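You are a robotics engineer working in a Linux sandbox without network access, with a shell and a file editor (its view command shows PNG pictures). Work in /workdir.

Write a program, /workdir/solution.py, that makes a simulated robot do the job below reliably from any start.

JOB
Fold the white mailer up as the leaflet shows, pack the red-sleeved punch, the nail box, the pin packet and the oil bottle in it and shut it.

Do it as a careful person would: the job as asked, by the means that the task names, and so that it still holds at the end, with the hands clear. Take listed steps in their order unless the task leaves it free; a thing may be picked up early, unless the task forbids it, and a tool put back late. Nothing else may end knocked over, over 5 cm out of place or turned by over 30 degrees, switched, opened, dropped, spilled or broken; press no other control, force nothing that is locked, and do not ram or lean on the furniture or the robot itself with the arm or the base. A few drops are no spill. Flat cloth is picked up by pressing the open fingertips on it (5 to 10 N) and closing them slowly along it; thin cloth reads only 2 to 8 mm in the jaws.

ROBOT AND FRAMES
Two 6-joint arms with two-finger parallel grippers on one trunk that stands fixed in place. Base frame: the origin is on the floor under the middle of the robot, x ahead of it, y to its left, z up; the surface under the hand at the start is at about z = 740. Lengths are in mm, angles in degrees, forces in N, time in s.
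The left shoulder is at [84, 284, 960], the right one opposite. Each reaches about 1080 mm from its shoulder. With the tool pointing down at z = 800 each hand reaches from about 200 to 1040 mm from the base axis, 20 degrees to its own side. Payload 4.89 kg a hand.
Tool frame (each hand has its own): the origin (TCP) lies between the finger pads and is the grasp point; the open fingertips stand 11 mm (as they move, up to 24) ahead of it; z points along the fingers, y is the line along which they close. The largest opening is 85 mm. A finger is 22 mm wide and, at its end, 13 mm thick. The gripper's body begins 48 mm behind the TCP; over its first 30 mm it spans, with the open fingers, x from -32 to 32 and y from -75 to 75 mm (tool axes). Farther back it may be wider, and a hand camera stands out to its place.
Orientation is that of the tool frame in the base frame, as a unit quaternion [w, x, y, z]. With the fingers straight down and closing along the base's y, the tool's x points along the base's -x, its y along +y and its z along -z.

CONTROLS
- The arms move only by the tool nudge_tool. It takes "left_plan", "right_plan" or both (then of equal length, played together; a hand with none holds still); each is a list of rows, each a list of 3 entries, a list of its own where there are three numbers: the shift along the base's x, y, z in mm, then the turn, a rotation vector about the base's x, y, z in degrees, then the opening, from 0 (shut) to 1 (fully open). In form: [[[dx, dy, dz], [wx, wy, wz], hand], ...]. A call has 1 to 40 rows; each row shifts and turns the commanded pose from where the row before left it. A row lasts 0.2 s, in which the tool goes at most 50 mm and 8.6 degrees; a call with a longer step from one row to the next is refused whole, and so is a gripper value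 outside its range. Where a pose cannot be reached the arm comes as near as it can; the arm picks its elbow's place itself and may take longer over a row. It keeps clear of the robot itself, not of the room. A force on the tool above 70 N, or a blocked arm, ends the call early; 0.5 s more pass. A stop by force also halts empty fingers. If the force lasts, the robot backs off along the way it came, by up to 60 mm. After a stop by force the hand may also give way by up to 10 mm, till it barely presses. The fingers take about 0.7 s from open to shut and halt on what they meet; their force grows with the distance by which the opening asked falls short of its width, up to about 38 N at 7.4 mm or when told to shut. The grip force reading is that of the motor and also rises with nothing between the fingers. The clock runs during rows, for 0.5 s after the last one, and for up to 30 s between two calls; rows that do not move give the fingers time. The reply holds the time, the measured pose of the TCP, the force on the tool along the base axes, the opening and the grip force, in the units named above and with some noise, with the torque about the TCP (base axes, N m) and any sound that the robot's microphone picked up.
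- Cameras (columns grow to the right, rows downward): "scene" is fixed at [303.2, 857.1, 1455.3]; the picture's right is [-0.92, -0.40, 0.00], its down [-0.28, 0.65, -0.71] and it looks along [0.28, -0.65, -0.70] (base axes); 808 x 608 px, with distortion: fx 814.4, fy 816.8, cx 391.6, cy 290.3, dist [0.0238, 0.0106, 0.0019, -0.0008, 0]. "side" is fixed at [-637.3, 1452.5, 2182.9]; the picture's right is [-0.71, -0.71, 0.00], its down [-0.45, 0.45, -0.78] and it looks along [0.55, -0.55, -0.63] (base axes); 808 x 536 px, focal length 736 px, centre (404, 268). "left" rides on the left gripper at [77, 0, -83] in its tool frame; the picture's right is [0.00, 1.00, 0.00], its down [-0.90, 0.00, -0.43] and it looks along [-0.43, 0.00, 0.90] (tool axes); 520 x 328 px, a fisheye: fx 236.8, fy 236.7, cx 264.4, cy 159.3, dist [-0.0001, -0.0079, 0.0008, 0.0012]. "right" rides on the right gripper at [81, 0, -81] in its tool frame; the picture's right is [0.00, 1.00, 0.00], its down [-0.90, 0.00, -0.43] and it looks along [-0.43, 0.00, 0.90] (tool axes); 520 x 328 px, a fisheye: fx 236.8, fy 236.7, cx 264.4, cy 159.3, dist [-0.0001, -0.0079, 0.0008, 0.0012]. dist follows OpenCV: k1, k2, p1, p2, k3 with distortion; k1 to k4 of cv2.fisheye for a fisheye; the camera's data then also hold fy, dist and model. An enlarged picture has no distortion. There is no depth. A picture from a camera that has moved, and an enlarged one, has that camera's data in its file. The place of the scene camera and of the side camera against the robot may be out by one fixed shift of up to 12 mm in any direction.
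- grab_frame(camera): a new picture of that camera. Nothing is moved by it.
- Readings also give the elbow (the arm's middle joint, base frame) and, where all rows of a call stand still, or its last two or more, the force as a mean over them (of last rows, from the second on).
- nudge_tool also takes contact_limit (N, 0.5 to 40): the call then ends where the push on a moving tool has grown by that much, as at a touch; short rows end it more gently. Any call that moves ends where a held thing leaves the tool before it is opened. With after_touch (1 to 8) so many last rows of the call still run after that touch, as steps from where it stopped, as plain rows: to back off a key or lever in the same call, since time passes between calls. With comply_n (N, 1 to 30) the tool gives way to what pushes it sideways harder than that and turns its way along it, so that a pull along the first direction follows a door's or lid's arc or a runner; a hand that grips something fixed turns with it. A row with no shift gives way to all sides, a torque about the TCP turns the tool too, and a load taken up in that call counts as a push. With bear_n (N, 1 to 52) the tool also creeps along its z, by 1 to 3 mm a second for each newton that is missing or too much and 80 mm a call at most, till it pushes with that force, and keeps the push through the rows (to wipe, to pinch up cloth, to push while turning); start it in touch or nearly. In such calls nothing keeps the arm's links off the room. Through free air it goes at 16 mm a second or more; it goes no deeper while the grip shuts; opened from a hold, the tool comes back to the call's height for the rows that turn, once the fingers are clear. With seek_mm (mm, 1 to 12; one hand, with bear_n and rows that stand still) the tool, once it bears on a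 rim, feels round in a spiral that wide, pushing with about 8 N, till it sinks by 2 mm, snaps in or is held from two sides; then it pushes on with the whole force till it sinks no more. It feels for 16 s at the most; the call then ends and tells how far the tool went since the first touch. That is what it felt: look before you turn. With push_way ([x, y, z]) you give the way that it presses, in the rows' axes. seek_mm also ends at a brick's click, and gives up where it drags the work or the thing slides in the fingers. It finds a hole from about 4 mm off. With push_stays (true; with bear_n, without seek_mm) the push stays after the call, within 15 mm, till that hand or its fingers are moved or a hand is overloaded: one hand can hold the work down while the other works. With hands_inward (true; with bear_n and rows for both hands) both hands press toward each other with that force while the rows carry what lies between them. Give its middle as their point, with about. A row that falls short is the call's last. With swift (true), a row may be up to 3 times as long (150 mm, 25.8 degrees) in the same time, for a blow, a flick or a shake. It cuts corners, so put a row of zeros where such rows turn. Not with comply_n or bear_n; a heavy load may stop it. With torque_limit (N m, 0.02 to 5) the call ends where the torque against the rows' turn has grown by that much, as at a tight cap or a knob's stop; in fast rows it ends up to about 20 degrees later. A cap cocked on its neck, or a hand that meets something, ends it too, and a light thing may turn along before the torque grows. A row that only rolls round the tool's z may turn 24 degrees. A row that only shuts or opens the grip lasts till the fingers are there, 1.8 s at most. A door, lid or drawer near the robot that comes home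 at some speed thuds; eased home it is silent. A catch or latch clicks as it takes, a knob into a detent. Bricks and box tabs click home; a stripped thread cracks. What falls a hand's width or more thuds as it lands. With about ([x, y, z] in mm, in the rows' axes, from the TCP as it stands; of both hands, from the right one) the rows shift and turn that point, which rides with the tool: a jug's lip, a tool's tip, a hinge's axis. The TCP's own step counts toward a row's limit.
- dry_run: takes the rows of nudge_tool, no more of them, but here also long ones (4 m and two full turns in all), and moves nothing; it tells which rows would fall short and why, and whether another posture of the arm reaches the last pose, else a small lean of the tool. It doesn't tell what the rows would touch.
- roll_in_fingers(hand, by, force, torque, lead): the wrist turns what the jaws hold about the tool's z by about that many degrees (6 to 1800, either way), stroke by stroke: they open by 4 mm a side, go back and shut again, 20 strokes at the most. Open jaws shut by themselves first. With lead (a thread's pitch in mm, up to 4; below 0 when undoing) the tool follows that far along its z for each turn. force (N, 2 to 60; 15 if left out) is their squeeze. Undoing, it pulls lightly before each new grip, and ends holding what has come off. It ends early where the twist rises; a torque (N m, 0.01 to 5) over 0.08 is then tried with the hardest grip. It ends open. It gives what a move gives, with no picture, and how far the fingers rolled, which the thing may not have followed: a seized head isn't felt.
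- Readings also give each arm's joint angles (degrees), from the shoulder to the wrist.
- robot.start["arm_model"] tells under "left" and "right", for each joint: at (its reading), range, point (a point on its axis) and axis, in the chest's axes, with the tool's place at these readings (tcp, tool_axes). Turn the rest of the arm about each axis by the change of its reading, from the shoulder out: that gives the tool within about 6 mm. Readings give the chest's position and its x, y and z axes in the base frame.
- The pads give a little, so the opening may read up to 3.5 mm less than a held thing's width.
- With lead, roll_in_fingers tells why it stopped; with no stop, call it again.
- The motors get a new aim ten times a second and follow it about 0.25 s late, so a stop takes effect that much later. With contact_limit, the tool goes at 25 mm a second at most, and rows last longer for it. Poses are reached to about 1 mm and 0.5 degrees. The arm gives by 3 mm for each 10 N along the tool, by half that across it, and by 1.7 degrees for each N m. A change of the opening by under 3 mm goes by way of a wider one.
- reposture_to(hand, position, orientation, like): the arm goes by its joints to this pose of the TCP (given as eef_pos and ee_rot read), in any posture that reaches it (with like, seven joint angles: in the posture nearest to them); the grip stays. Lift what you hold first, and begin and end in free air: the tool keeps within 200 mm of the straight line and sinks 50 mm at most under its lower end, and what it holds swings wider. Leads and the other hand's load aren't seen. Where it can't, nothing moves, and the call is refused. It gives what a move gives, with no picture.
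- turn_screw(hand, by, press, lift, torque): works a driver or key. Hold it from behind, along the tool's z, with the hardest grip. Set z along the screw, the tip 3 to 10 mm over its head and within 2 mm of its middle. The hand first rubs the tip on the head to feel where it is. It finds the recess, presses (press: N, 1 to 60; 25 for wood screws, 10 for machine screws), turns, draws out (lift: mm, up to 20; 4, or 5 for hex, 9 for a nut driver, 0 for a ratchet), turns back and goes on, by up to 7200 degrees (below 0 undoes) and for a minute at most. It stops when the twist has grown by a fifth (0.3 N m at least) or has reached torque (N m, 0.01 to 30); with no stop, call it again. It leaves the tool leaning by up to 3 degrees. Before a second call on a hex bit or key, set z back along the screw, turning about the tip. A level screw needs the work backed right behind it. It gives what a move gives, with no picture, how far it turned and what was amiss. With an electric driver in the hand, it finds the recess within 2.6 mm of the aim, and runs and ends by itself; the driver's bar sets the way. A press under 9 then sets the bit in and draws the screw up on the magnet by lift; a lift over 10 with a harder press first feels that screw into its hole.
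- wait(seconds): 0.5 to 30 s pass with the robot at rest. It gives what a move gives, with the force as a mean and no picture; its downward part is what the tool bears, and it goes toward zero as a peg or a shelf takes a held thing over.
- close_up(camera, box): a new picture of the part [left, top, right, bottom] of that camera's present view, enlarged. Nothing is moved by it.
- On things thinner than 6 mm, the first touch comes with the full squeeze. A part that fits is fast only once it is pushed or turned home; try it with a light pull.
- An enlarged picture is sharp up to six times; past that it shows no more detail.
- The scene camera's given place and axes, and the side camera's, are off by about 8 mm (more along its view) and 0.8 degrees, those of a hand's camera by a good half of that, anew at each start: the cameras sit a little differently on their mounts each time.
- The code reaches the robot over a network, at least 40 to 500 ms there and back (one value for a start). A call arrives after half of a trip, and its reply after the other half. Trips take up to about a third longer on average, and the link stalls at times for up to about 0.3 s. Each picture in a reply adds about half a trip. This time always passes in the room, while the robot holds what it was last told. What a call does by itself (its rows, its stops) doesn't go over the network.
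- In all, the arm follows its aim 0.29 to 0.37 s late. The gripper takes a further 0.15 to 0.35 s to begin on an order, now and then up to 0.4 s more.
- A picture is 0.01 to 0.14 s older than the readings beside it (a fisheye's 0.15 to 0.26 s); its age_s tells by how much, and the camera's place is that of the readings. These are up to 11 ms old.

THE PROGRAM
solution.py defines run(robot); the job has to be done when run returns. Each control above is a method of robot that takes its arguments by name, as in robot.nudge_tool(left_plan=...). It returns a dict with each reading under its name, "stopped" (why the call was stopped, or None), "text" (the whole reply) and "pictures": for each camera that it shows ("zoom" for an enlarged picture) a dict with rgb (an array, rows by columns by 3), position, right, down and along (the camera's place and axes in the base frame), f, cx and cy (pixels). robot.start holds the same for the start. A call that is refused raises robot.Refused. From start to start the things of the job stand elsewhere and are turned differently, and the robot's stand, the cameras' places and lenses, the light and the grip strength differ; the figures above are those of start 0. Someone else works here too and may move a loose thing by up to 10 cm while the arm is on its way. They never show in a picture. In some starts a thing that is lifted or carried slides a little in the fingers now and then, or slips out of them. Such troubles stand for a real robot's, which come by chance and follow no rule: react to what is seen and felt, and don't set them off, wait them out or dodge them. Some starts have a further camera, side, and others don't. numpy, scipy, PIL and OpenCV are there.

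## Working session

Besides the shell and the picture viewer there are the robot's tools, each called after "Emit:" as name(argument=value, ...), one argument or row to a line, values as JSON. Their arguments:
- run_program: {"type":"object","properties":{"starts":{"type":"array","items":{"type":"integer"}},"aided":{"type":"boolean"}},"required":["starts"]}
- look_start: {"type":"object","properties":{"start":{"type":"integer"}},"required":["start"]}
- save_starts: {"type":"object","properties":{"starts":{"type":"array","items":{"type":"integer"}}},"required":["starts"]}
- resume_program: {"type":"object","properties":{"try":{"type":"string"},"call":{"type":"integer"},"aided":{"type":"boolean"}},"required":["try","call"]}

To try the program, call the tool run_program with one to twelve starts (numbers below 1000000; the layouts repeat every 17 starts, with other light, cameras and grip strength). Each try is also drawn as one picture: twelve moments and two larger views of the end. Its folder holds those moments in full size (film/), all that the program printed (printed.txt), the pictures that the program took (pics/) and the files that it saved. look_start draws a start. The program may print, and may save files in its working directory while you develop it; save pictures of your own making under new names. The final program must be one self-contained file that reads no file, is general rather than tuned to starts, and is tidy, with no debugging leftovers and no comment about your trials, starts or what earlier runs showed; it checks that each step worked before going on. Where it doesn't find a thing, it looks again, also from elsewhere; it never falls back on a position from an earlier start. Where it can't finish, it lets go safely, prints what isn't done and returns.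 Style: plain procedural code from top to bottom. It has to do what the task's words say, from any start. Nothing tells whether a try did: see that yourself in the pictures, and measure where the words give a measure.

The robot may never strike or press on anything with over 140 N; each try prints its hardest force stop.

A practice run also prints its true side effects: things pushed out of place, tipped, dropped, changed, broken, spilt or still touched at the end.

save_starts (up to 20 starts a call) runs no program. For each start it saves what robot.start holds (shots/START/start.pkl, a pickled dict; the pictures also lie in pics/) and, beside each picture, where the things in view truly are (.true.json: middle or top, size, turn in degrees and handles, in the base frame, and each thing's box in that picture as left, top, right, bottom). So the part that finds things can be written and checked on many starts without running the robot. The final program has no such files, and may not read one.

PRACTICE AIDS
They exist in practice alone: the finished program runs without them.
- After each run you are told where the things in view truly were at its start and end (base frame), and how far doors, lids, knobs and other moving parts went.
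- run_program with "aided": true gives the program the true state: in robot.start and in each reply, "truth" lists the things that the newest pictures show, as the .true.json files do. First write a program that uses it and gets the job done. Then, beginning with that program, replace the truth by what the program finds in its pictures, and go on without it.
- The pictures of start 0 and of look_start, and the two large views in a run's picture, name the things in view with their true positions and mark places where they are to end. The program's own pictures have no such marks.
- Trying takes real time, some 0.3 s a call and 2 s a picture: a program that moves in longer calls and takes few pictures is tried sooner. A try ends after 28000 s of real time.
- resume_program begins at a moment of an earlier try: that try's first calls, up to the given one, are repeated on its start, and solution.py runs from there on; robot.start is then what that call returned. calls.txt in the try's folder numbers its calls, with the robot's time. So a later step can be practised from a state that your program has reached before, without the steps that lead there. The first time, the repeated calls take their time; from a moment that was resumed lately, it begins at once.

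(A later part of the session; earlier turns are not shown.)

```bash
cd /workdir; cat src/h_plan.py src/i_run.py src/dev.py; cat mk2 tr lg e/opt.py
```

```text
# ---------------------------------------------------------------- room on the table

CELL = 5
CELLS = grid(np.arange(100, 1200, CELL), np.arange(-850, 950, CELL), [TABLE]).reshape(220, -1, 3)
LEVELS = np.array([8, 24, 42, 60] + list(range(80, 301, 20)), np.float32)


def cells(points):
    index = np.rint((points[..., :2] - CELLS[0, 0, :2]) / CELL).astype(np.int32)
    return np.clip(index[..., 0], 0, CELLS.shape[0] - 1), np.clip(index[..., 1], 0, CELLS.shape[1] - 1)


def distance_from(mask):
    return cv2.distanceTransform((mask == 0).astype(np.uint8), cv2.DIST_L2, 5).clip(0, 400) * CELL


def raised(heights, points, height):
    """A height map with a block of this height standing over the points."""
    block = np.zeros_like(heights)
    cv2.fillConvexPoly(block, cv2.convexHull(np.stack(cells(points)[::-1], -1)), float(height))
    return np.maximum(heights, block)


def footprint(name, thing):
    """Points over a thing's footprint; the punch's takes in its shaft and its rest."""
    length, across, ahead = (176, 54, 27) if name == 'punch' else (*thing.size[:2], 0)
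    if name == 'oil bottle':
        length, ahead = 72, 10
    local = grid(np.linspace(-length / 2, length / 2, 5) + ahead, (-across / 2, across / 2))
    return thing.centre + local @ np.stack([thing.way, np.cross(UP, thing.way)])


def with_things(heights, without=None):
    for name, thing in now.things.items():
        if name != without:
            heights = raised(heights, footprint(name, thing), thing.size[2] + 6 * (name == 'punch'))
    return heights


def with_mailer(heights, box):
    points, _, owners, _ = pose_mailer(box)
    for name in PANELS:
        heights = raised(heights, points[owners == name], points[owners == name, 2].max() - TABLE)
    return heights


def map_table(views):
    """Whatever is not wood, mailer or thing is an obstacle; white ones rise backward like the leaflet."""
    def count(masks):
        return sum(lookup(mask, project(view, CELLS)).astype(int) for view, mask in zip(views, masks))

    def solid(mask, size):
        return cv2.morphologyEx(mask.astype(np.uint8), cv2.MORPH_OPEN, np.ones((size, size), np.uint8))

    wood, shown = count([view.wood for view in views]), count([np.ones_like(view.wood) for view in views])
    _, labels, stats, _ = cv2.connectedComponentsWithStats(solid(wood > 0.55 * shown, 5))
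    empty = np.zeros(wood.shape, np.float32)
    table = raised(empty, CELLS[labels == 1 + stats[1:, cv2.CC_STAT_AREA].argmax()], 1)
    now.inland = distance_from(table == 0)
    known = distance_from(with_mailer(with_things(empty), now.box)) < 12
    taken = solid(np.maximum.accumulate(now.inland > 15, 0) & (wood == 0) & ~known, 3)
    depth = np.cumsum(taken, 0)
    depth -= np.maximum.accumulate(depth * (taken == 0), 0)
    least = np.where(distance_from(count([view.card for view in views]) > 0.55 * shown) < 25, 20, 85)
    now.fixed = (np.clip(1.5 * CELL * depth, least, 280) * taken).astype(np.float32)


def field_of(heights):
    """For each level, how far each cell is from what stands that high."""
    return np.stack([distance_from(heights > low) for low in [0, *LEVELS[:-1]]], -1)


def obstacles(without=None):
    return field_of(with_mailer(with_things(now.fixed, without), now.box))


def gap(field, points):
    return np.hypot(field[cells(points)], np.maximum(points[..., 2:].astype(np.float32) - TABLE - LEVELS, 0)).min(-1)


def hand_balls(hand, place, axes, opening):
    """The middles and radii of balls that cover the hand and the wrist, and the arm's strain."""
    opening = np.asarray(opening, float)
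    half, reach = opening / 2, finger_reach(opening)
    parts = [(0, s * y, z, r) for s in (1, -1) for y, z, r in ((half + 5, reach - 10, 11), (half + 16, reach - 50, 16), (56, -72, 23))]
    parts += [(0, 0, -75, 34), (0, 0, -140, 45), (78, 0, -88, 28)]
    local = np.stack([np.stack(np.broadcast_arrays(*part, opening), -1) for part in parts], -2)
    strain, _, wrist = posture(hand, place, axes)
    middles = place[..., None, :] + local[..., :3] @ np.swapaxes(axes, -1, -2)
    return np.concatenate([middles, wrist], -2), np.array([part[3] for part in parts] + [58] * 3), strain


def pose_cost(hand, field, place, axes, opening, margin=20):
    """How far the hand comes within the margin of an obstacle, or the arm is past its easy range."""
    middles, radii, strain = hand_balls(hand, place, axes, opening)
    return np.maximum((margin + radii - gap(field, middles)).max(-1), strain)


def path_cost(costs):
    return costs.max(-1) + 3 * costs.mean(-1)


def rehearse(steps, place, folds):
    """The poses of each hand and the mailer's points in these steps at this place. Nothing moves."""
    kept = dict(now.aim), now.box, now.origin, now.axes
    set_frame(place, -90)
    now.box = SimpleNamespace(origin=now.origin, axes=now.axes, folds=dict(folds))
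    now.rehearsal, points = {hand: [] for hand in HANDS}, []
    go_to(beside_mailer())
    now.rehearsal = {hand: [] for hand in HANDS}
    for step, arguments, _ in steps:
        points.append(pose_mailer(now.box)[0][::3])
        step(*arguments)
        go_to(beside_mailer())
    result = SimpleNamespace(hands={hand: [np.array(part) for part in zip(*poses[::2])] for hand, poses in now.rehearsal.items()},
                             mailer=np.unique(np.vstack(points), axis=0), box=now.box)
    (now.aim, now.box, now.origin, now.axes), now.rehearsal = kept, None
    return result


def choose_place(steps, folds, wish):
    """The place nearest to the wished one at which these steps keep clear of what must not be moved."""
    trial = rehearse(steps, wish, folds)
    field = field_of(raised(now.fixed, footprint('punch', now.things['punch']), 38))

    def cost(shift):
        floor = trial.box.origin + shift + grid((-60, 60), (-110, 110), [0])
        return (sum(path_cost(pose_cost(hand, field, place + shift, axes, opening, 25))
                    for hand, (place, axes, opening) in trial.hands.items())
                + path_cost(np.maximum(25 - gap(field, trial.mailer + shift), 0))
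                + 3 * max(0, 15 - now.inland[cells(floor)].min()) + np.linalg.norm(shift * (2, 1, 0)) / 40)

    best = np.zeros(3)
    for step, count in ((30, 8), (10, 2)):
        best = min(best + step * grid(range(-2, 3), range(-count, count + 1), [0]), key=cost)
    return wish + best[:2]


def clear_the_way(trials):
    """Move aside each small thing that lies where the work will go on, or where it would be hard to pick up."""
    busy = np.zeros(now.fixed.shape, np.uint8)
    for trial in trials:
        balls = [hand_balls(hand, *poses)[:2] for hand, poses in trial.hands.items()] + [(trial.mailer, 8)]
        for middles, radii in balls:
            radii = np.broadcast_to(radii, middles.shape[:-1])
            low = middles[..., 2] - radii < TABLE + 36
            for x, y, radius in zip(*cells(middles[low]), radii[low]):
                cv2.circle(busy, (int(y), int(x)), int(np.ceil(radius / CELL)), 1, -1)
    room = distance_from(busy)
    for name in sorted(list(THINGS)[1:], key=lambda name: -now.things[name].centre[1]):
        for _ in range(3):
            thing, here = now.things[name], obstacles(without=name)
            later = field_of(with_mailer(with_things(now.fixed, name), trials[-1].box))
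            others = np.array([other.centre for other in now.things.values() if other is not thing])

            def cost(centres, way, spare):
                points = footprint(name, SimpleNamespace(centre=centres[:, None], way=way, size=thing.size))
                tips = centres * (1, 1, 0) + (TABLE + 8) * UP
                grips = [pose_cost('left', later, *tip_at(tips, leaning(18, s * way), thing.size[1] + 24)[:3], spare) for s in (1, -1)]
                return np.maximum(spare - room[cells(points)].min(-1), 0) + np.minimum(*grips), points

            if cost(thing.centre[None], thing.way, 8)[0][0] < 1:
                break
            centres, options = grid(range(400, 820, 15), range(0, 720, 15), [thing.centre[2]]), []
            for way in map(flat, range(0, 180, 30)):
                costs, points = cost(centres, way, 30)
                apart = np.linalg.norm(centres[:, None] - others, axis=-1).min(-1)
                costs += (np.maximum(25 - here[cells(points)][..., 0].min(-1), 0) + np.maximum(100 - apart, 0)
                          + 3 * np.maximum(25 - now.inland[cells(points)].min(-1), 0)
                          + np.linalg.norm(centres - thing.centre, axis=-1) / 100)
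                options.append((costs.min(), centres[costs.argmin()], way))
            try:
                shift_thing(name, *min(options, key=lambda option: option[0])[1:])
                break
            except Trouble as trouble:
                print(f'Moving the {name} aside: {trouble}')
                withdraw()
        else:
            raise Trouble(f'the {name} could not be moved aside')


def move_blank(routes, height):
    """Carry the blank at this height along the cheapest route, with the hand and the slots that suit it best.

    A route is an extra cost and the poses (x, y, yaw) that the blank passes through.
    """
    field, options = field_of(with_things(now.fixed)), []
    blank = pose_mailer(SimpleNamespace(origin=0.6 * height * UP, axes=np.eye(3), folds={}))[0][::8]
    grips = {}
    for side in (1, -1):
        work_on(side)
        place, axes, _, _ = at_slots(height)
        grips[side] = now.axes.T @ (place - now.origin), now.axes.T @ axes
    for extra, poses in routes:
        poses = np.array([(*now.origin[:2], heading(now.axes[:, 0])), *poses])
        path = np.vstack([np.linspace(a, b, int(np.linalg.norm((b - a) / (25, 25, 6))) + 2) for a, b in zip(poses, poses[1:])])
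        turns = spin(np.outer(np.radians(path[:, 2]), UP))
        origins = path * (1, 1, 0) + TABLE * UP
        extra += path_cost(np.maximum(30 - gap(field, origins[:, None] + blank @ turns.swapaxes(1, 2)), 0).max(-1)) + len(path) / 10
        options += [(extra + 2 * path_cost(pose_cost(hand, field, origins + turns @ place, turns @ axes, 36)), hand, side, path)
                    for hand in HANDS for side, (place, axes) in grips.items()]
    _, hand, side, path = min(options, key=lambda option: option[0])
    park(HANDS[hand == 'left'])
    work_on(side)
    pinch_slots(hand)
    way = [at_slots(height, rows=6)]
    for x, y, yaw in path:
        set_frame((x, y), yaw)
        way.append(at_slots(height))
    move({hand: way + [stay(2), at_slots(12, rows=6), at_slots(5, rows=2)]}, step=25, swing=6.5)
    let_go(hand, 48, 60)


def free_blank():
    """Slide the blank out from anything that it lies against, so that it can be lifted."""
    if distance_from(now.fixed)[cells(pose_mailer(now.box)[0])].min() > 25:
        return False
    move_blank([(0, [(*(now.origin + 110 * flat(way))[:2], heading(now.axes[:, 0]))]) for way in range(0, 360, 15)], 9)
    return True


def bring_blank(place):
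    """Bring the blank to its place with the front wall toward the robot; if it lies far out, in two goes."""
    yaw = heading(now.axes[:, 0])
    turned = yaw + wrap(-90 - yaw)
    vias = [now.origin[:2], place, *grid(range(420, 701, 70), range(-200, 151, 70))]
    routes = [(0, [(*via, yaw), (*via, goal), (*place, goal)]) for via in vias for goal in (turned - 360, turned, turned + 360)
              if abs(goal - yaw) < 330]
    move_blank(routes + [(60, [(*via, yaw)]) for via in grid((560, 620), (-100, -30, 40))], 75)


# ---------------------------------------------------------------- the job
# A step comes with its arguments and the least angles at which it must leave its creases.

FIRST_FOLDS = (
    (start_walls, (), {'front': 15, 'back': 15}),
    (stand_walls, (), {'front': 70, 'back': 70}),
    (fold_ears, (1,), {'right front ear': 45, 'right back ear': 45}),
    (fold_ears, (-1,), {'left front ear': 45, 'left back ear': 45}),
    (raise_side, (-1,), {'left outer': 25, 'left top': -20}))
LAST_FOLDS = (
    (raise_side, (1,), {'right outer': 25, 'right top': -20}),
    (roll_side, (-1,), {'left outer': 80, 'left top': 60, 'left inner': 60}),
    (roll_side, (1,), {'right outer': 80, 'right top': 60, 'right inner': 60}))
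SHUTTING = (
    (fold_wings, (), {'lid': 22, 'left wing': 70, 'right wing': 70}),
    (shut_lid, (), {'lid': 80, 'tuck': 70}))


def work_through(steps):
    """Do each step and look at what it did; try again where it fell short."""
    for step, arguments, least in steps:
        for _ in range(3):
            try:
                step(*arguments)
            except Trouble as trouble:
                print(f'{step.__name__}: {trouble}')
                withdraw()
            look_at_mailer(least)
            short = [name for name, angle in least.items() if angle_of(name) < angle]
            if not short:
                break
        else:
            raise Trouble(f'not folded far enough: {", ".join(short)}')


def take_to(place, carry):
    """Carry the mailer until it is seen at its place."""
    for _ in range(6):
        if np.linalg.norm(now.origin[:2] - place) < 15 and abs(wrap(heading(now.axes[:, 0]) + 90)) < 5:
            return
        try:
            carry(place)
        except Trouble as trouble:
            print(f'Carrying the mailer: {trouble}')
            withdraw()
        look_at_mailer()
    raise Trouble('the mailer could not be brought to its place')


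def survey():
    views = calibrate() + look(STATIONS[0]) + look(STATIONS[1])
    now.things = {name: find_thing(name, views) for name in THINGS}
    map_table(views)


def make_room():
    """Choose where to fold the first side, where the last and where to pack, and clear these places."""
    first = choose_place(FIRST_FOLDS, {}, vec(570, -20))
    trials = [rehearse(FIRST_FOLDS, first, {})]
    second = choose_place(LAST_FOLDS, trials[0].box.folds, first)
    trials.append(rehearse(((carry_tray, (second,), {}),) + LAST_FOLDS, first, trials[0].box.folds))
    packing = tuple((put_in, (HANDS[name == 'punch'], name, 1), {}) for name in THINGS) + SHUTTING
    third = choose_place(packing, trials[1].box.folds, vec(590, min(second[1], 30)))
    trials.append(rehearse(((carry_tray, (third,), {}),) + packing, second, trials[1].box.folds))
    trials[2].box.folds = trials[1].box.folds
    trials[2].box.origin = vec(*third, TABLE)
    clear_the_way(trials)
    return first, second, third


def run(robot):
    vars(now).update(robot=robot, reply=robot.start, held={}, clicks=0, rehearsal=None, wood={}, calibrated=False,
                     mount={hand: np.zeros(6) for hand in HANDS}, side=1, things={})
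    now.aim = {hand: (*measured(hand), min(FULL, width(hand))) for hand in HANDS}
    undone = ['folding the mailer', *(f'packing the {name}' for name in THINGS), 'shutting the lid']
    try:
        find_blank()
        survey()
        for _ in range(2):
            if not free_blank():
                break
            survey()
        first, second, third = make_room()
        look_at_mailer()
        take_to(first, bring_blank)
        calibrate()
        set_frame(now.origin, heading(now.axes[:, 0]))
        work_through(FIRST_FOLDS)
        take_to(second, carry_tray)
        work_through(LAST_FOLDS)
        undone.pop(0)
        take_to(third, carry_tray)
        for name in THINGS:
            pack(name)
            undone.pop(0)
        work_through(SHUTTING)
        print('The mailer is folded, packed and shut.')
    except Trouble as trouble:
        withdraw()
        print(f'Stopped because {trouble}. Not done: {", ".join(undone)}.')


# DEV
import pickle, builtins, sys, time, traceback, copy
DEV = SimpleNamespace(T={}, n=0, data=[], scene=None, t=0, truth=False, extra=False, shots=True, stop=None)
TN = {'front': 'front wall', 'back': 'back wall', 'lid': 'lid', 'tuck': 'tuck flap'}
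for _s in ('left ', 'right '):
    TN.update({_s + a: _s + b for a, b in (('front ear', 'front ear'), ('back ear', 'back ear'), ('wing', 'lid wing'), ('outer', 'outer wall'), ('top', 'wall top'), ('inner', 'inner wall'))})
ab = lambda n: ''.join(w[0] for w in n.split()) if ' ' in n else n[:2]
def log(*a):
    with open('log.txt', 'a') as f: f.write(f'{DEV.n} {DEV.t:.0f}s ' + ' '.join(str(x) for x in a) + '\n')
def print(*a): log('PRINT', *a); builtins.print(*a)
def fm(v, d=0): return ','.join(f'{x:.{d}f}' for x in v)
class Proxy:
    def __init__(s, r): s.r = r; s.start = r.start; s.Refused = r.Refused; s.note(r.start)
    def note(s, r):
        DEV.t = r.get('t', DEV.t)
        for t in r.get('truth') or []: DEV.T[t['name'].replace('white mailer ', '').replace('red-sleeved ', '')] = dict(t, t=DEV.t)
    def __getattr__(s, k):
        def call(**kw):
            r = getattr(s.r, k)(**kw); DEV.n += 1; s.note(r)
            if k == 'nudge_tool':
                f = sys._getframe(); names = []
                while f: names.append(f'{f.f_code.co_name}:{f.f_lineno}'); f = f.f_back
                at_ = '<'.join(n for n in names[2:5] if not n.startswith(('<', 'dev_')))
                extra = [l[:150] for l in r['text'].split('\n') if not re.match(r"(t:|(left|right)(_| joints allow)|chest|stops so far|stopped|$)", l)]
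                if r['stopped'] or extra: log('   *', at_, str(r['stopped'] or '')[11:80], *extra)
                with open('trace.txt', 'a') as f:
                    o = f'{DEV.n} {at_}'
                    for h in HANDS:
                        w, x, y, z = r[h + '_ee_rot']; R = Rotation.from_quat([x, y, z, w]).as_matrix(); B, O = getattr(now, 'axes', np.eye(3)), getattr(now, 'origin', 0)
                        o += f" |{h[0].upper() if h + '_plan' in kw else h[0]} {fm(B.T @ (r[h + '_eef_pos'] + R[:, 2] * finger_reach(min(85, r[h + '_width'])) - O))} w{r[h + '_width']} F{fm(B.T @ r[h + '_contact_force'])}"
                    m = DEV.T.get('white mailer')
                    if m: o += f" M{fm(B.T @ (m['centre'] - O * np.ones(3)))} y{m['yaw']:.0f} t{m['tilt']} " + ' '.join(f"{ab(n)}{DEV.T[t]['now']:.0f}" for n, t in TN.items() if t in DEV.T and DEV.T[t]['t'] == DEV.t and abs(DEV.T[t]['now']) > 2)
                    f.write(o + '\n')
            return r
        return call
def scene_shot(half=230):
    if not DEV.shots: return
    if DEV.scene is None: DEV.scene = now.robot.grab_frame(camera='scene')['pictures']['scene']
    c = DEV.scene; d = getattr(now, 'origin', vec(600, 0, 740)) + 60 * UP - c['position']; z = d @ c['along']
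    x, y, w = c['cx'] + c['f'] * (d @ c['right']) / z, c['cy'] + c['f'] * (d @ c['down']) / z, c['f'] * half / z; H, W = c['rgb'].shape[:2]
    try: now.robot.close_up(camera='scene', box=[int(b) for b in (max(0, x - w), max(0, y - .75 * w), min(W, x + w), min(H, y + .75 * w))])
    except Exception as e: log('no shot', e)
def true_box():
    m = DEV.T.get('white mailer')
    return m and SimpleNamespace(origin=vec(*m['centre'][:2], TABLE), axes=turn(UP, m['yaw']), folds={n: DEV.T[t]['now'] for n, t in TN.items() if t in DEV.T})
def report(tag, worked=()):
    t, b = true_box(), now.box
    s = f"{tag} at {fm(b.origin[:2])} {heading(b.axes[:, 0]):.1f}"
    if t:
        s += f" err {fm(t.axes.T @ (b.origin - t.origin) * (1, 1, 1), 1)} {wrap(heading(b.axes[:, 0]) - heading(t.axes[:, 0])):.1f}"
        s += ' ' + ' '.join(f"{ab(n)}={b.folds.get(n, 0):.0f}/{t.folds[n]:.0f}" for n in t.folds if n in worked or abs(b.folds.get(n, 0) - t.folds[n]) > 6)
    else: s += ' ' + ' '.join(f"{ab(n)}={b.folds.get(n, 0):.0f}" for n in worked)
    log(s, ' '.join(DEV.fits)); DEV.fits = []
DEV.fits = []
def hook(name):
    def deco(g):
        f = globals()[name]
        def dev_call(*a, **k): return f(*a, **k) if now.rehearsal is not None else g(f, *a, **k)
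        dev_call.__name__ = name; globals()[name] = dev_call
    return deco
def dump():
    with open('data.pkl', 'ab') as f:
        while DEV.data: pickle.dump(DEV.data.pop(0), f)
def plain(o): return {k: copy.deepcopy(v) for k, v in vars(o).items()}
@hook('fit_mailer')
def dev_fit(f, *a, **k):
    r = f(*a, **k); DEV.fits.append(f'[{r[0]:.2f} {r[1]:.1f}]'); return r
@hook('snap')
def dev_snap(f, hand):
    v = f(hand); DEV.data.append(dict(kind='view', n=DEV.n, hand=hand, pic=v.lens, T=copy.deepcopy(DEV.T), t=DEV.t)); return v
@hook('look_at_mailer')
def dev_look(f, worked=()):
    prior = plain(now.box); prior.update(origin=now.origin, axes=now.axes)
    DEV.data.append(dict(kind='look', n=DEV.n, prior=prior, worked=list(worked), mount=copy.deepcopy(now.mount)))
    if DEV.truth:
        views = look(beside_mailer(0)); box = now.box; box.origin, box.axes = now.origin, now.axes
        search_mailer(views, box, 12, 4, 4); search_folds(views, box, list(worked)); fit_mailer(views, box, {n: 8 if n in worked else 2 for n in list(PANELS)[1:]})
        if DEV.extra: look(beside_mailer(70))
        scene_shot(); report('look', worked); now.box = true_box(); set_frame(now.box.origin, heading(now.box.axes[:, 0])); dump(); return views
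    try: views = f(worked)
    finally: report('look', worked); dump()
    if worked: scene_shot()
    return views
@hook('calibrate')
def dev_cal(f):
    DEV.data.append(dict(kind='calibrate', n=DEV.n))
    try: return f()
    finally: report('calibrate'); dump()
def thing_err(name, t):
    T = DEV.T.get(name); s = f'{name} {fm(t.centre[:2])} m{t.misfit:.1f} h{t.size[2]}'
    return s + (f" err {fm((turn(UP, T['yaw']).T @ (t.centre - T['centre']))[:2] + ({'punch': 27, 'oil bottle': 10}.get(name, 0), 0), 1)} {wrap(heading(t.way) - T['yaw']):.0f}" if T else '')
@hook('spot_thing')
def dev_spot(f, name, views, near=None):
    t = f(name, views, near)
    if t is None or near is not None: log('  spot', thing_err(name, t) if t else name + ' NONE')
    return t
@hook('map_table')
def dev_map(f, views):
    f(views); log('things', ' | '.join(thing_err(n, t) for n, t in now.things.items()))
    DEV.data.append(dict(kind='map', fixed=now.fixed, inland=now.inland, things={n: plain(t) for n, t in now.things.items()}, box=plain(now.box))); dump()
@hook('choose_place')
def dev_place(f, *a):
    v = f(*a); log('place', fm(v)); return v
@hook('shift_thing')
def dev_shift(f, *a):
    log('shift', a[0], fm(a[1][:2]), f'{heading(a[2]):.0f}'); f(*a)
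@hook('withdraw')
def dev_withdraw(f):
    scene_shot(); f()
@hook('is_in_tray')
def dev_in(f, name, views):
    v = f(name, views); T = DEV.T.get(name)
    log('in tray', name, v, f"{fm(now.axes.T @ (T['centre'] - now.origin))} y{T['yaw']} t{T['tilt']}" if T else ''); return v
real_run = run
def run(robot):
    try: real_run(Proxy(robot))
    except Exception: log(traceback.format_exc()[-900:]); builtins.print('CRASH')
    dump()
#!/bin/bash
cd /workdir; cat src/[a-i]_*.py "$@" > solution.py; python3 -m py_compile solution.py; wc -l solution.py
#!/bin/bash
awk -v a=$2 -v b=$3 '$1>=a && $1<=b' /workdir/runs/$1*/trace.txt | grep -v "go_to" | sed -E 's/<(work_through|run|take_to):[0-9]+//g; s/-0,/0,/g; s/\|[lr] [-0-9]+,[-0-9]+,(29|30)[0-9] w[0-9.]+ F[-0-9,]+ //' | cut -c1-${4:-200}
#!/bin/bash
n=${1:-$(ls /workdir/runs | tail -1 | cut -c1-3)}
for d in /workdir/runs/${n}*; do echo $(basename $d) $(date +%H:%M); cat $d/log.txt | cut -c1-${2:-230}; tail -5 $d/printed.txt 2>/dev/null| cut -c1-300; done
DEV.truth=True; DEV.extra=True
```

```bash
cd /workdir; ./lg 051 200 | head -80; tail -40 runs/051*/trace.txt | cut -c1-260
```

```text
051_start12 11:14
12 19s calibrate at 706,-139 145.1 err 0.4,0.1,3.5 0.1  [1.01 2.8] [1.00 0.4]
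18 26s things punch 573,-442 m2.2 h32 err -5.1,1.9 2 | nail box 469,219 m2.1 h22 err -1.7,0.5 0 | pin packet 640,318 m3.2 h18 err 0.8,1.6 -179 | oil bottle 564,224 m2.6 h18 err 0.9,0.1 -1
18 26s place 540,-40
18 26s place 540,0
18 26s place 590,0
18 26s shift oil bottle 655,210 90
20 34s   spot oil bottle 564,225 m2.5 h18 err 0.8,1.4 0
27 48s shift nail box 460,345 30
29 54s   spot nail box 470,218 m1.3 h22 err -2.8,0.8 0
44 76s look at 706,-139 145.0 err 0.1,-0.1,0.6 0.0  [1.01 0.6]
49 94s    * bear:262<pinch_slots:719<move_blank:1350 row 18 (right hand): the held thing left the tool; the commanded pose
50 96s PRINT Carrying the mailer: the right hand missed the slots
60 111s look at 702,-135 144.9 err 1.2,0.1,0.5 -0.1  [1.00 0.6]
75 156s look at 539,-40 -89.9 err 0.8,-0.8,0.5 0.1  [1.00 0.6]
84 172s calibrate at 540,-39 -89.9 err 0.4,-0.4,3.4 0.1  [1.00 0.4]
106 238s look at 542,-35 -89.7 err -0.7,-0.2,0.9 0.3 fr=32/30 ba=29/28 [1.00 0.7]
124 305s look at 545,-35 -89.0 err -0.6,-0.0,0.3 0.0 fr=88/85 ba=83/82 lfe=1/-8 rfe=-0/-8 [0.93 0.7]
140 358s look at 547,-35 -88.8 err -1.4,-0.9,0.5 0.2 rfe=72/77 rbe=72/67 [0.96 0.7]
156 412s look at 550,-37 -88.7 err -0.5,-0.6,0.8 0.3 lfe=72/69 lbe=78/68 [0.96 0.7]
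160 427s    * bear:262<hold_front_wall:812<raise_side:856 row 3 (right hand): the held thing left the tool; the commanded pose 
174 460s look at 553,-37 -88.4 err 1.9,-0.3,0.8 -0.4 lfe=69/86 lbe=70/80 lo=39/40 lt=3/1 [0.93 0.7]
189 488s look at 537,-0 -90.0 err -0.9,-1.2,0.5 0.0  [0.97 0.7]
206 530s look at 539,0 -89.7 err -1.3,-0.1,0.7 0.3 rfe=77/87 rbe=68/80 ro=38/38 rt=3/1 [0.94 0.7]
226 584s look at 543,-7 -90.9 err -0.2,-1.3,0.9 0.1 lbe=89/80 lo=51/50 lt=49/41 li=85/62 ro=31/38 [0.90 0.7]
233 607s    * roll_side:909<work_through:1400<run:1466 row 7 (left hand): the force on the tool passed its limit at 74 N (th
233 607s PRINT roll_side: stopped in row 7 (left hand): the force on the tool passed its limit at 74 N (the readings are from after the stop); the commanded pose is now the measured one
243 622s look at 548,-8 -93.7 err -1.5,0.2,0.7 0.3 ba=82/92 lbe=80/88 lo=47/51 lt=42/42 li=63/62 [0.91 0.7]
250 646s    * roll_side:909<work_through:1400<run:1466 row 8 (left hand): the force on the tool passed its limit at 78 N (th
250 646s PRINT roll_side: stopped in row 8 (left hand): the force on the tool passed its limit at 78 N (the readings are from after the stop); the commanded pose is now the measured one
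253 650s    * withdraw:294 row 1 (right hand): the force on the tool changed by as much as was a
261 660s look at 549,-12 -95.7 err -0.5,-0.4,0.7 -0.7 ba=84/92 lo=48/49 lt=47/42 li=59/62 [0.87 0.7]
264 667s PRINT Stopped because not folded far enough: left outer, left top. Not done: folding the mailer, packing the punch, packing the nail box, packing the pin packet, packing the oil bottle, shutt
Carrying the mailer: the right hand missed the slots
roll_side: stopped in row 7 (left hand): the force on the tool passed its limit at 74 N (the readings are from after the stop); the commanded pose is now the measured one
roll_side: stopped in row 8 (left hand): the force on the tool passed its limit at 78 N (the readings are from after the stop); the commanded pose is now the measured one
Stopped because not folded far enough: left outer, left top. Not done: folding the mailer, packing the punch, packing the nail box, packing the pin packet, packing the oil bottle, shutting the lid.
207 hold_back_ear:886<roll_side:903<work_through:1400 |l -191,-15,292 w84.9 F-1,-1,-1 |R 114,15,91 w36.2 F0,-1,1 M0,0,1 y-90 t0 fr80 ba74 rfe87 rbe80 ro38
208 feel_along:256<hold_back_ear:887<roll_side:903 |l -191,-15,292 w84.9 F1,1,0 |R 113,30,31 w36.2 F-0,0,-0 M0,0,1 y-90 t0 fr80 ba74 rfe87 rbe80 ro38
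209 hold_back_ear:888<roll_side:903<work_through:1400 |l -191,-15,292 w84.9 F-1,-1,1 |R 104,31,28 w2.7 F0,-1,-0 M0,1,2 y-90 t0 fr80 ba74 rfe87 rbe90 ro38
210 hold_back_ear:890<roll_side:903<work_through:1400 |l -191,-15,292 w84.9 F0,-0,1 |R 105,26,21 w2.7 F1,1,4 M-1,3,2 y-91 t0 fr80 ba84 rfe87 rbe89 ro38
211 bear:262<hold_back_ear:891<roll_side:903 |l -191,-15,292 w84.9 F-0,1,0 |R 106,27,21 w2.7 F-0,-1,14 M-1,3,2 y-91 t0 fr80 ba86 rfe87 rbe89 ro38
212 roll_side:905<work_through:1400<run:1466 |L -97,0,66 w38.4 F-1,2,3 |r 104,26,21 w2.7 F2,-4,13 M0,3,1 y-90 t0 lfe95 lbe90 lo90 lt70 li16 rfe87 rbe90 ro38
213 roll_side:909<work_through:1400<run:1466 |L -97,-0,15 w30.5 F2,0,1 |r 105,26,20 w2.7 F-0,-4,12 M0,3,2 y-90 t0 lfe89 lbe89 lo89 lt75 li83 rfe87 rbe90 ro38
214 roll_side:911<work_through:1400<run:1466 |L -106,-1,23 w9.2 F-1,0,-1 |r 106,26,17 w2.7 F1,-1,12 M-1,4,2 y-90 t0 lfe90 lbe90 lo90 lt70 li110 rfe87 rbe90 ro38
215 roll_side:913<work_through:1400<run:1466 |L -103,-2,69 w0.0 F1,1,1 |r 105,28,16 w2.7 F-1,-5,14 M-1,5,2 y-91 t0 lfe86 lbe88 lo50 lt45 li71 rfe87 rbe89 ro38
216 bear:262<roll_side:916<work_through:1400 |L -101,-1,67 w0.0 F1,-4,10 |r 105,28,16 w2.7 F-2,-3,16 M-1,5,1 y-91 t0 lfe88 lbe88 lo51 lt45 li73 rfe87 rbe89 ro38
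217 bear:262<roll_side:916<work_through:1400 |L -102,-2,65 w0.0 F2,-6,18 |r 105,28,16 w2.7 F-1,-4,15 M-1,5,1 y-91 t0 lfe90 lbe88 lo52 lt43 li76 rfe87 rbe89 ro38
218 let_go:282<roll_side:917<work_through:1400 |L -103,-2,116 w0.0 F-0,-0,-0 |r 105,28,16 w2.7 F0,-4,16 M-1,5,2 y-91 t0 lfe86 lt41 li63 rfe87 rbe89 ro38
219 let_go:282<roll_side:919<work_through:1400 |l -102,-2,116 w0.0 F-0,-0,1 |R 105,26,120 w33.8 F0,-0,-1 M6,5,1 y-91 t0 lfe86 lbe80 lo50 lt41 li62 rfe86 rbe80
220 go_to:621<look:630 |L -190,-41,291 w85.1 F1,0,-0 |R 191,-40,286 w85.0 F-0,-0,0 M6,5,1 y-91 t0 lfe86 lt41 li62 rfe86
223 go_to:621<look:630 |L -190,-12,293 w85.1 F0,-1,-1 |R 192,-16,290 w85.0 F1,-0,-1 M6,5,1 y-91 t0 lt41 li62 rfe86 rbe80
227 hold_back_ear:886<roll_side:903<work_through:1400 |l -196,-21,293 w85.1 F-0,-0,-1 |R 113,12,89 w36.1 F-0,-0,-0 M0,0,1 y-91 t0 fr84 ba82 rfe86 rbe80 ro29
228 feel_along:256<hold_back_ear:887<roll_side:903 |l -196,-21,293 w85.1 F-0,-1,0 |R 114,26,30 w36.1 F0,-1,-0 M0,0,1 y-91 t0 fr84 ba82 rfe86 rbe80 ro29
229 hold_back_ear:888<roll_side:903<work_through:1400 |l -196,-21,293 w85.1 F0,0,1 |R 106,30,27 w2.9 F0,-0,-0 M-0,1,2 y-91 t0 fr84 ba82 rfe86 rbe90 ro29
230 hold_back_ear:890<roll_side:903<work_through:1400 |l -196,-21,293 w85.1 F-0,-0,1 |R 104,26,21 w2.9 F0,2,3 M-1,-0,1 y-91 t0 fr84 ba92 rfe86 rbe90 ro29
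231 bear:262<hold_back_ear:891<roll_side:903 |l -196,-21,293 w85.1 F0,0,-0 |R 104,26,21 w2.9 F2,-3,16 M-1,-0,1 y-91 t0 fr84 ba92 rfe86 rbe90 ro29
232 roll_side:905<work_through:1400<run:1466 |L -99,2,72 w38.3 F-17,-0,14 |r 105,25,21 w3.1 F6,0,13 M-0,2,3 y-92 t1 lfe86 lbe88 lo50 lt43 li65 rfe86 rbe90 ro29
233 roll_side:909<work_through:1400<run:1466 |L -89,8,63 w54.6 F-1,-1,3 |r 110,27,20 w3.1 F-0,-2,6 M4,5,2 y-93 t0 lfe90 lbe88 lo52 lt56 li62 rfe86 rbe90 ro29
235 withdraw:296 |L -95,5,174 w64.3 F1,0,-0 |r 110,27,20 w2.7 F1,-0,4 M4,5,1 y-93 t0 ba92 li63 rfe86 rbe90 ro29
236 withdraw:296 |l -95,6,174 w64.3 F0,2,0 |R 111,11,128 w12.9 F0,-0,-0 M3,4,1 y-94 t0 li62 rfe86 rbe80 ro29
237 go_to:621<look:630 |L -188,-46,296 w85.3 F0,0,-0 |R 192,-38,295 w85.1 F0,0,0 M3,4,1 y-94 t0 lfe86 lt42 li62 rfe86
240 go_to:621<look:630 |L -191,-18,295 w85.3 F0,-1,-0 |R 194,-9,296 w85.1 F-1,-0,0 M3,4,1 y-94 t0 lfe86 lt42 li62 rbe80
244 hold_back_ear:886<roll_side:903<work_through:1400 |l -192,-32,295 w85.3 F-0,-0,0 |R 113,14,92 w35.9 F-0,0,0 M0,0,1 y-94 t0 fr85 ba81 rfe86 rbe80 ro29
245 feel_along:256<hold_back_ear:887<roll_side:903 |l -192,-32,295 w85.3 F1,-0,0 |R 116,29,30 w35.9 F-0,1,0 M0,0,1 y-94 t0 fr85 ba81 rfe86 rbe80 ro29
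246 hold_back_ear:888<roll_side:903<work_through:1400 |l -192,-32,295 w85.3 F0,-0,-0 |R 108,32,28 w2.8 F1,0,0 M2,1,1 y-94 t0 fr85 ba81 rfe86 rbe90 ro29
247 hold_back_ear:890<roll_side:903<work_through:1400 |l -192,-32,295 w85.3 F1,-1,1 |R 105,24,22 w2.8 F-0,1,2 M-0,1,1 y-94 t0 fr85 ba91 rfe86 rbe90 ro29
248 bear:262<hold_back_ear:891<roll_side:903 |l -192,-32,295 w85.3 F-1,0,0 |R 104,25,22 w3.0 F2,-3,13 M-0,1,2 y-94 t0 fr85 ba92 rfe86 rbe90 ro29
249 roll_side:905<work_through:1400<run:1466 |L -100,3,72 w37.9 F-13,-1,10 |r 105,25,22 w3.0 F5,-1,13 M-0,1,3 y-95 t1 lfe86 lbe88 lo48 lt43 li64 rfe86 rbe90 ro29
250 roll_side:909<work_through:1400<run:1466 |L -92,9,65 w44.2 F-5,-6,14 |r 109,26,21 w3.0 F1,-6,9 M4,4,1 y-96 t0 lfe91 lbe88 lo49 lt56 li64 rfe86 rbe90 ro29
252 withdraw:296 |L -95,4,173 w54.3 F-0,0,0 |r 108,27,21 w3.0 F1,0,3 M5,2,1 y-95 t0 ba92 li63 rfe86 rbe91 ro29
253 withdraw:294 |l -95,4,173 w54.3 F-1,0,1 |R 108,26,21 w3.0 F-0,-0,1 M4,2,1 y-95 t0 ba92 li63 rfe86 rbe91 ro29
254 withdraw:296 |l -95,4,173 w54.3 F0,-1,0 |R 108,9,129 w12.8 F-0,-0,0 M3,1,1 y-95 t0 li62 rfe86 rbe80 ro30
255 go_to:621<look:630 |L -183,-52,295 w85.3 F0,0,-0 |R 191,-26,296 w85.1 F-1,1,-0 M3,1,1 y-95 t0 lfe86 lt42 li62 rfe86
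258 go_to:621<look:630 |L -191,-26,296 w85.3 F-1,-0,-1 |R 190,0,291 w85.1 F-1,-0,-1 M3,1,1 y-95 t0 lt42 li62 rfe86 rbe80
263 withdraw:296 |L -192,-29,403 w85.3 F-0,-0,0 |r 187,2,291 w85.1 F-1,0,-0 M0,0,1 y-95 t0 ba81 rfe86 rbe80 ro30
264 withdraw:296 |l -192,-29,403 w85.3 F1,0,-0 |R 186,4,402 w85.1 F0,-0,-0 M0,0,1 y-95 t0 lfe86 lt42 li62 rbe80
```

```bash
cd /workdir; cat e/f1.py; ls runs; cat runs/038*/log.txt | cut -c1-260 | tail -60
```

```text
def side(s):
    S['s']=s; return ('left','right')[::s]
def lean(deg,toward,cam=None):
    t=unit(A(*toward)); z=-(t*sd(deg)+A(0,0,cd(deg)))
    return tool(t if cam is None else cam,z)
def AT(p,R,g=0,ox=0,oy=0,n=1):
    """fingertip point (ox,oy across the tool) at p; mirrored by S['s']; g in mm"""
    m=A(S['s'],1,1); g=g/85
    p=A(*p)-ox*R[:,0]-oy*R[:,1]
    return TP(p*m,tool(R[:,0]*m,R[:,2]*m),g,n)
def UP(h,d,n=1): return (S[h][0]+A(0,0,d),None,None,n)
def bear(h,n,rows=6,g=None):
    r=go(**{h:[(None,None,None if g is None else g/85,rows)]},bear_n=n,push_stays=True,push_way=[0,0,-1]); sync(h); return r
def wid(h): return S['r'][h+'_width']
def st(tag,h,*names):
    m=S['T']['white mailer']; f=lambda v,d=0:','.join(f'{x:.{d}f}' for x in v)
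    print(f"{S['n']} {tag} {h[0]} tip {f(here(h))} w{wid(h)} F {f(S['B'].T@force(h),1)} oF {f(S['B'].T@force(HANDS[h=='left']))}",ang(*names),'M',f(L(m['centre'])),int(m['yaw']),m['tilt'])
def via(h,w,z=1000):
    a=S[h][0].copy(); a[2]=max(a[2],z); b=w[0].copy(); b[2]=max(b[2],z)
    return [(a,None,None),(b,w[1],w[2]),w]
def slot_pinch(h):
    R=lean(45,(-1,0,0),(1,0,0)); kw=dict(bear_n=5,push_stays=True,push_way=[0,0,-1])
    go(**{h:via(h,AT((103,0,50),R,48,-11),900)+[AT((103,0,7),R,48,-11,n=3),STILL(2)]})
    bear(h,5,6); p=S[h][0].copy(); d=S['B'][:,0]*S['s']
    go(**{h:[(p-6*d,None,None,4),(p,None,None,4),(None,None,26/85,8),STILL(4)]},**kw); sync(h); st('pinch',h)
    if wid(h)<33: raise Abort
    return R
def place(x,y):
    H,P=side(S['s']); setframe(); R=slot_pinch(H)
    go(**{H:[UP(H,45,4)]})
    setframe((x,y),-90)
    go(**{H:[AT((101,0,45),R,26,-11)]},step=20,turn=4)
    return R
QB=lean(48,(cd(22),sd(22),0),(0,0,1))
def back(a,out=0): return AT(A(72,59+195*cd(a)+8*sd(a),195*sd(a)-14*cd(a))+out*A(cd(22),sd(22),0),QB,0,11)
def first_bends(R):
    H,P=side(S['s']); FW='front wall'; N=('back wall','lid','tuck flap')
    Q=lean(35,(0,-1,0))
    def front(a):
        e=A(85,-59-60*cd(a)-1.5*sd(a),1.5+60*sd(a)-1.5*cd(a))
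        d=Q[:,2] if a<55 else A(0,cd(a),-sd(a))
        return AT(e+10*d,Q,0,-11)
    go(**{P:via(P,AT((85,-150,25),Q,0,-11),900)+[front(24)]}); st('under',P,FW)
    if wid(H)<33: raise Abort
    go(**{H:[AT((101,0,3),R,26,-11,n=8),STILL(1)]}); bear(H,15,4); st('down',H,FW)
    go(**{P:[front(a) for a in range(28,73,4)]+[STILL(1)]}); st('f72',P,FW)
    go(**{P:[front(a) for a in range(64,23,-8)]+[AT((85,-135,35),Q,0,-11),AT((100,-130,110),lean(15,(0,-1,0)),0,-11)]}); st('rel',P,FW)
    go(**{H:[AT((101,0,55),R,26,-11,n=5)]})
    go(**{P:[AT((230,-100,130),DOWN,0,-11),AT((200,250,130),QB,0,11),back(10,60),back(10)]}); st('under',P,*N)
    go(**{H:[AT((101,0,3),R,26,-11,n=8),STILL(1)]}); bear(H,15,4); st('down',H,*N)
    go(**{P:[back(a) for a in range(14,79,4)]+[STILL(1)]}); st('b78',P,*N); snap()
    go(**{P:[back(a) for a in range(70,25,-6)]+[back(25,70)]}); st('rel',P,*N)
    go(**{H:[(None,None,48/85,3),UP(H,60,2)]}); st('off',H,FW,*N)
def overbend():
    H,P=side(S['s']); FW='front wall'; N=('back wall','lid','tuck flap'); setframe()
    R=lean(12,(-1,0,0))
    go(**{H:via(H,AT((-205,0,40),R,85,11),930)+[AT((-205,0,7),R,85,11,n=3),STILL(2)]}); bear(H,30,8); st('hold',H)
    go(**{P:[back(25,70),back(25)]+[back(a) for a in range(30,91,5)]}); st('b90',P,*N)
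    def over(a,r,t=0,u=70): return AT((u,59+r*cd(a)+1.5*sd(a),1.5+r*sd(a)-1.5*cd(a)),lean(t,(cd(22),sd(22),0),(-1,0,0)),0,0,-8)
    go(**{P:[over(a,195,48*max(0,130-a)/40) for a in range(95,136,5)]})
    def wall(a,r,u=-30): return AT((u,59+r*cd(a)+1.5*sd(a),1.5+r*sd(a)-1.5*cd(a)),lean(25,(0,1,0),(-1,0,0)),0,0,8)
    go(**{P:[wall(133,190,60),wall(131,60),wall(140,50),wall(147,50),STILL(30)]},step=25); st('b147',P,*N); snap()
    go(**{P:[wall(131,60),wall(125,190,60)]+[over(a,200) for a in range(120,89,-10)]+[over(70,220),over(80,290)]},step=25); st('rel',P,*N)
    def front(a,u=-70):
        r=60 if a<90 else 48
        e=A(u,-59-r*cd(a)-1.5*sd(a),1.5+r*sd(a)-1.5*cd(a))-A(0,0,12 if a<90 else 0)
        return AT(e,DOWN,0,-11)
    go(**{P:[AT((0,-140,290),DOWN,0,-11),AT((-70,-140,20),DOWN,0,-11),front(30)]}); st('at',P,FW)
    go(**{P:[front(a) for a in range(35,121,5)]+[STILL(1)]}); st('f120',P,FW)
    go(**{P:[front(a) for a in range(125,151,5)]+[STILL(34)]}); st('f150',P,FW)
    go(**{P:[front(a) for a in range(143,59,-10)]+[AT((0,-100,150),DOWN,0,-11)]}); st('rel',P,FW,*N)
    go(**{H:[UP(H,6),UP(H,120)]}); snap(); st('end',H,FW,*N)

def nm(n): return ('left ','','right ')[S['s']+1]+n
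def wall_pinch(H,u=-55):
    R=lean(8,(-1,0,0))
    go(**{H:via(H,AT((u,-62,85),R,40),900)+[AT((u,-61,30),R,40,n=3),AT((u,-59.5,9),R,12,11,n=4),AT((u,-59,6),R,0,11,n=4),STILL(1)]}); bear(H,20,5); st('wp',H,'front wall')
def let_go(H,g=30):
    go(**{H:[UP(H,3),(None,None,g/85,3),UP(H,110,3)]})
def ears(P):
    N=(nm('front ear'),nm('back ear'),'front wall','back wall')
    def front(a,z=24):
        r=45 if a<=90 else 38; k=np.clip((90-a)/10,-1,1)
        return AT((104.8+r*cd(a)+1.5*sd(a)+13,-59+r*sd(a)-1.5*cd(a)-11*k-(8 if 80<a<100 else 0),z),DOWN)
    go(**{P:via(P,front(-20,90),900)+[front(-20)]+[front(a) for a in range(-10,61,10)]}); st('fe60',P,*N)
    go(**{P:[front(a) for a in range(70,146,10)]+[front(148),STILL(25)]}); st('fe',P,*N)
    go(**{P:[front(a) for a in range(140,59,-20)]+[front(50,110)]}); st('rel',P,*N)
    def back(a,z=24):
        b=min(a+15,90); R=lean(30-b/9,(cd(b),-sd(b),0)); r=46 if a<=90 else 38; k=np.clip((90-a)/10,-1,1)
        c=A(104.8+r*cd(a)+1.5*sd(a),61.5-r*sd(a)+1.5*cd(a),z)+13*A(sd(b),cd(b),0)-(11*k+(8 if 80<a<100 else 0))*A(cd(b),-sd(b),0)
        return AT(c,R)
    go(**{P:[AT((215,0,110),lean(20,(1,0,0))),AT((215,95,60),lean(30,(1,0,0))),AT((155,95,24),lean(30,(1,0,0)))]+[back(a) for a in range(0,61,10)]}); st('be60',P,*N)
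    go(**{P:[back(a) for a in range(70,141,10)]+[back(150),STILL(25)]}); st('be',P,*N); snap((0,0,40),150)
    go(**{P:[back(a) for a in range(140,59,-20)]+[AT((175,15,40),lean(20,(0,-1,0))),AT((200,0,130),DOWN)]}); st('rel',P,*N)
def lift_side(H,P,up=27):
    N=(nm('outer wall'),nm('wall top'),nm('inner wall'),nm('front ear'),nm('back ear'),'back wall')
    E=lambda u,z,t=55,n=1: AT((u,-15,z),lean(t,(1,0,0),(-1,0,1)),0,11,n=n)
    arc=lambda a: E(108.3+78*cd(a)+1.5*sd(a),1.5+78*sd(a)-1.5*cd(a),np.interp(a,(60,90),(55,40)))
    sync(H); p,R,g=S[H]; p=meas(H)[0]
    go(**{H:[(p+A(0,0,up),rot(S['B'][:,1],-7*S['s'])@R,g,5)],P:via(P,E(255,21),860)}); st('lift',H,*N)
    go(**{P:[E(210,21)]}); st('under',P,*N)
    go(**{H:[(p,R,g,6),STILL(1)]}); bear(H,20,5); st('down',H,*N)
    go(**{P:[E(202,48,55,5),E(185,50,55,4)]+[arc(a) for a in range(42,67,4)]}); st('66',P,*N)
    go(**{P:[arc(a) for a in range(70,91,5)]+[STILL(10)]}); st('90',P,*N)
    if S['T'].get(N[0],{'now':90})['now']<30: raise Abort
    go(**{P:[E(160,75,40),E(240,85,30),AT((245,-15,90),tool((-1,-1,0))),AT((245,0,80),DOWN)]}); st('turn',P,*N)
def ear_hold(H):
    N=('back wall',)
    R=lambda t: lean(t,(0,-1,0))
    go(**{H:via(H,AT((-114,15,100),R(10),46),880)+[AT((-114,30,16),R(8),46,n=4),AT((-105.5,30,16),R(8),0,n=6),STILL(3)]}); st('ear',H,*N)
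    go(**{H:[AT((-105.5,27,8),R(18),0,n=4)]}); bear(H,20,6); st('ear',H,*N)
def roll(P):
    N=(nm('outer wall'),nm('wall top'),nm('inner wall'),nm('front ear'),nm('back ear'),'back wall')
    F=lambda u,z,g=0,n=1: AT((u,0,z),DOWN,g,0,g/2+13,n)
    go(**{P:[F(200,66),F(160,80,n=4),F(130,92,n=3),F(110,96,n=3)]}); st('90',P,*N)
    go(**{P:[F(105-(33+b/12)*sd(b)+3*cd(b),64+33*cd(b)+2*sd(b),min(38,b)) for b in range(0,91,10)]+[STILL(2)]}); st('top',P,*N); snap((0,0,40),150)
    G=lambda u,z,o=113,n=1: AT(((u+o)/2,0,z),DOWN,o-u,n=n)
    go(**{P:[G(100-47*sd(t),62-47*cd(t),113) for t in range(75,24,-5)]+[G(82,17,112),STILL(2)]}); st('dn',P,*N)
    go(**{P:[G(90,20.5,110,4),G(96,22.5,110,4),G(100,24,110,4),G(105,24,105,5),STILL(2)]}); st('shut',P,*N)
    go(**{P:[G(105,20,105,2),G(90,20,120,3),G(90,85,120,2)]}); st('rel',P,*N)
    seat(P)
def seat(P):
    N=(nm('outer wall'),nm('wall top'),nm('inner wall'),'back wall')
    go(**{P:[AT((103,0,85),DOWN,0,n=3),AT((103,0,70),DOWN,0,n=2),STILL(1)]})
    for n in (10,20): bear(P,n,6); st('seat',P,*N)
    go(**{P:[UP(P,30,2)]}); st('rel',P,*N)
def side_hold(H):
    R=lean(10,(0,-1,0))
    go(**{H:via(H,AT((-105,-15,85),R,34),850)+[AT((-105,0,20),R,34,n=3),AT((-105,0,20),R,0,n=4),STILL(2)]}); bear(H,20,5); st('sh',H,'back wall')
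def park(h,g=0):
    s=1 if h=='right' else -1
    go(**{h:[(np.r_[S[h][0][:2],max(S[h][0][2],870)],None,None),TP((s*230,-70,150),DOWN,g/85)]})
def carry(H,x,y):
    sync(H); p,R,g=S[H]; p=meas(H)[0]; q=L(p); Q=S['B'].T@R
    setframe((x,y),-90)
    go(**{H:[(p+A(0,0,8),R,g,2),(W(q)+A(0,0,8),S['B']@Q,g,3),(W(q),None,g,2),STILL(1)]},step=20); bear(H,20,4)
002_start9
003_start4
004_start4
005_start4
006_start4
007_start4
008_start4
009_start4
010_start4
011_start4
012_start4
013_start4
014_start4
015_start4
016_start4
017_start4
018_start13
019_start13
020_start13
021_start13
022_start13
023_start13
023_start16
023_start4
024_start13
025_start13
026_start13
027_start13
028_start13
029_start13
030_start13
031_start13
032_start13
033_start13
034_start13
035_start13
036_start13
037_start13
038_start13
039_start13
040_start13
041_start13
042_start13
043_start13
044_start13
045_start13
046_start13
047_start0
047_start1
047_start2
047_start3
047_start4
047_start5
047_start6
047_start7
047_start8
048_start7
049_start12
049_start15
049_start5
050_start3
051_start12
2 sh l tip -106,0,21 w9.7 F -2.3,-5.7,20.1 oF -0,1,1 bw=87.9 M -1,-1,1 -91 0
5 lift l tip -102,-1,34 w9.7 F -0.2,-0.8,-0.3 oF 1,0,0 rwt=0.8 riw=0.6 bw=87.9 M 4,-2,29 -90 7
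6 under r tip 214,-14,11 w0.0 F -0.6,-0.1,0.3 oF 1,-1,-1 row=0.1 rwt=0.8 riw=0.6 bw=87.9? M 4,-2,29 -90 7
8 down l tip -106,1,19 w9.7 F 2.1,-2.8,19.4 oF 0,0,0 row=9.4 rwt=4.7 riw=4.1 bw=87.9? M -0,-1,3 -90 1
9 66 r tip 149,-14,64 w0.0 F 0.8,-0.0,-0.2 oF -7,-1,18 row=61.6 rwt=4.6 riw=3.3 rfe=84.8 rbe=86.5 bw=87.9? M -3,0,2 -90 0
10 90 r tip 119,-13,74 w0.0 F 1.1,-0.2,0.7 oF -5,-1,19 row=86.9 rwt=3.7 riw=2.8 rfe=89.1 rbe=89.2 bw=87.9? M -2,0,2 -90 0
11 turn r tip 244,1,80 w0.0 F -0.3,0.6,0.8 oF -5,-1,18 row=86.9? rwt=1.4 riw=1.4 rfe=89.1? rbe=89.2? bw=87.9 M -2,0,1 -90 0
12 90 r tip 121,4,95 w0.0 F -0.3,1.2,-0.1 oF -5,-1,18 row=87.0 rwt=3.7 riw=3.0 rfe=89.1? rbe=89.2 bw=87.9? M -2,0,2 -90 0
13 top r tip 96,1,68 w38.3 F 1.8,0.9,2.6 oF -4,0,19 row=90.4 rwt=72.0 riw=11.5 rfe=90.2 rbe=90.0 bw=87.9? M -2,0,1 -90 0
16 dn r tip 95,2,18 w30.1 F -0.9,-0.3,2.4 oF -3,-2,18 row=89.9 rwt=95.5 riw=61.6 rfe=89.5 rbe=89.6 bw=87.9? M -2,0,1 -90 0
17 shut r tip 104,1,24 w9.4 F 2.7,-0.2,-2.1 oF 1,-2,19 row=89.9 rwt=70.6 riw=109.5 rfe=89.6 rbe=89.6 bw=87.9? M 0,0,3 -90 1
18 rel r tip 105,2,87 w30.2 F -0.3,-0.2,0.0 oF 1,-1,18 row=89.7 rwt=75.4 riw=103.7 rfe=89.5 rbe=89.5 bw=87.9? M 0,0,2 -90 0
   TXT 20 heard: click, click
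20 seat r tip 100,3,64 w0.2 F -0.9,-1.1,10.9 oF 1,-2,20 row=90.0 rwt=82.1 riw=97.2 bw=87.9? M 0,0,1 -90 0
21 seat r tip 99,3,64 w0.2 F 0.6,-5.7,21.1 oF 1,-1,20 row=90.4 rwt=91.7 riw=88.7 bw=87.9? M 0,0,1 -90 0
22 rel r tip 102,3,83 w0.2 F -1.2,0.4,0.1 oF 1,-0,19 row=89.5 rwt=90.6 riw=88.8 bw=87.9? M 0,0,2 -90 0
25 end r tip 233,-72,147 w0.2 F 0.1,-0.8,0.1 oF 0,-1,-0 fw=85.2? bw=87.8? M -1,0,1 -90 0
```

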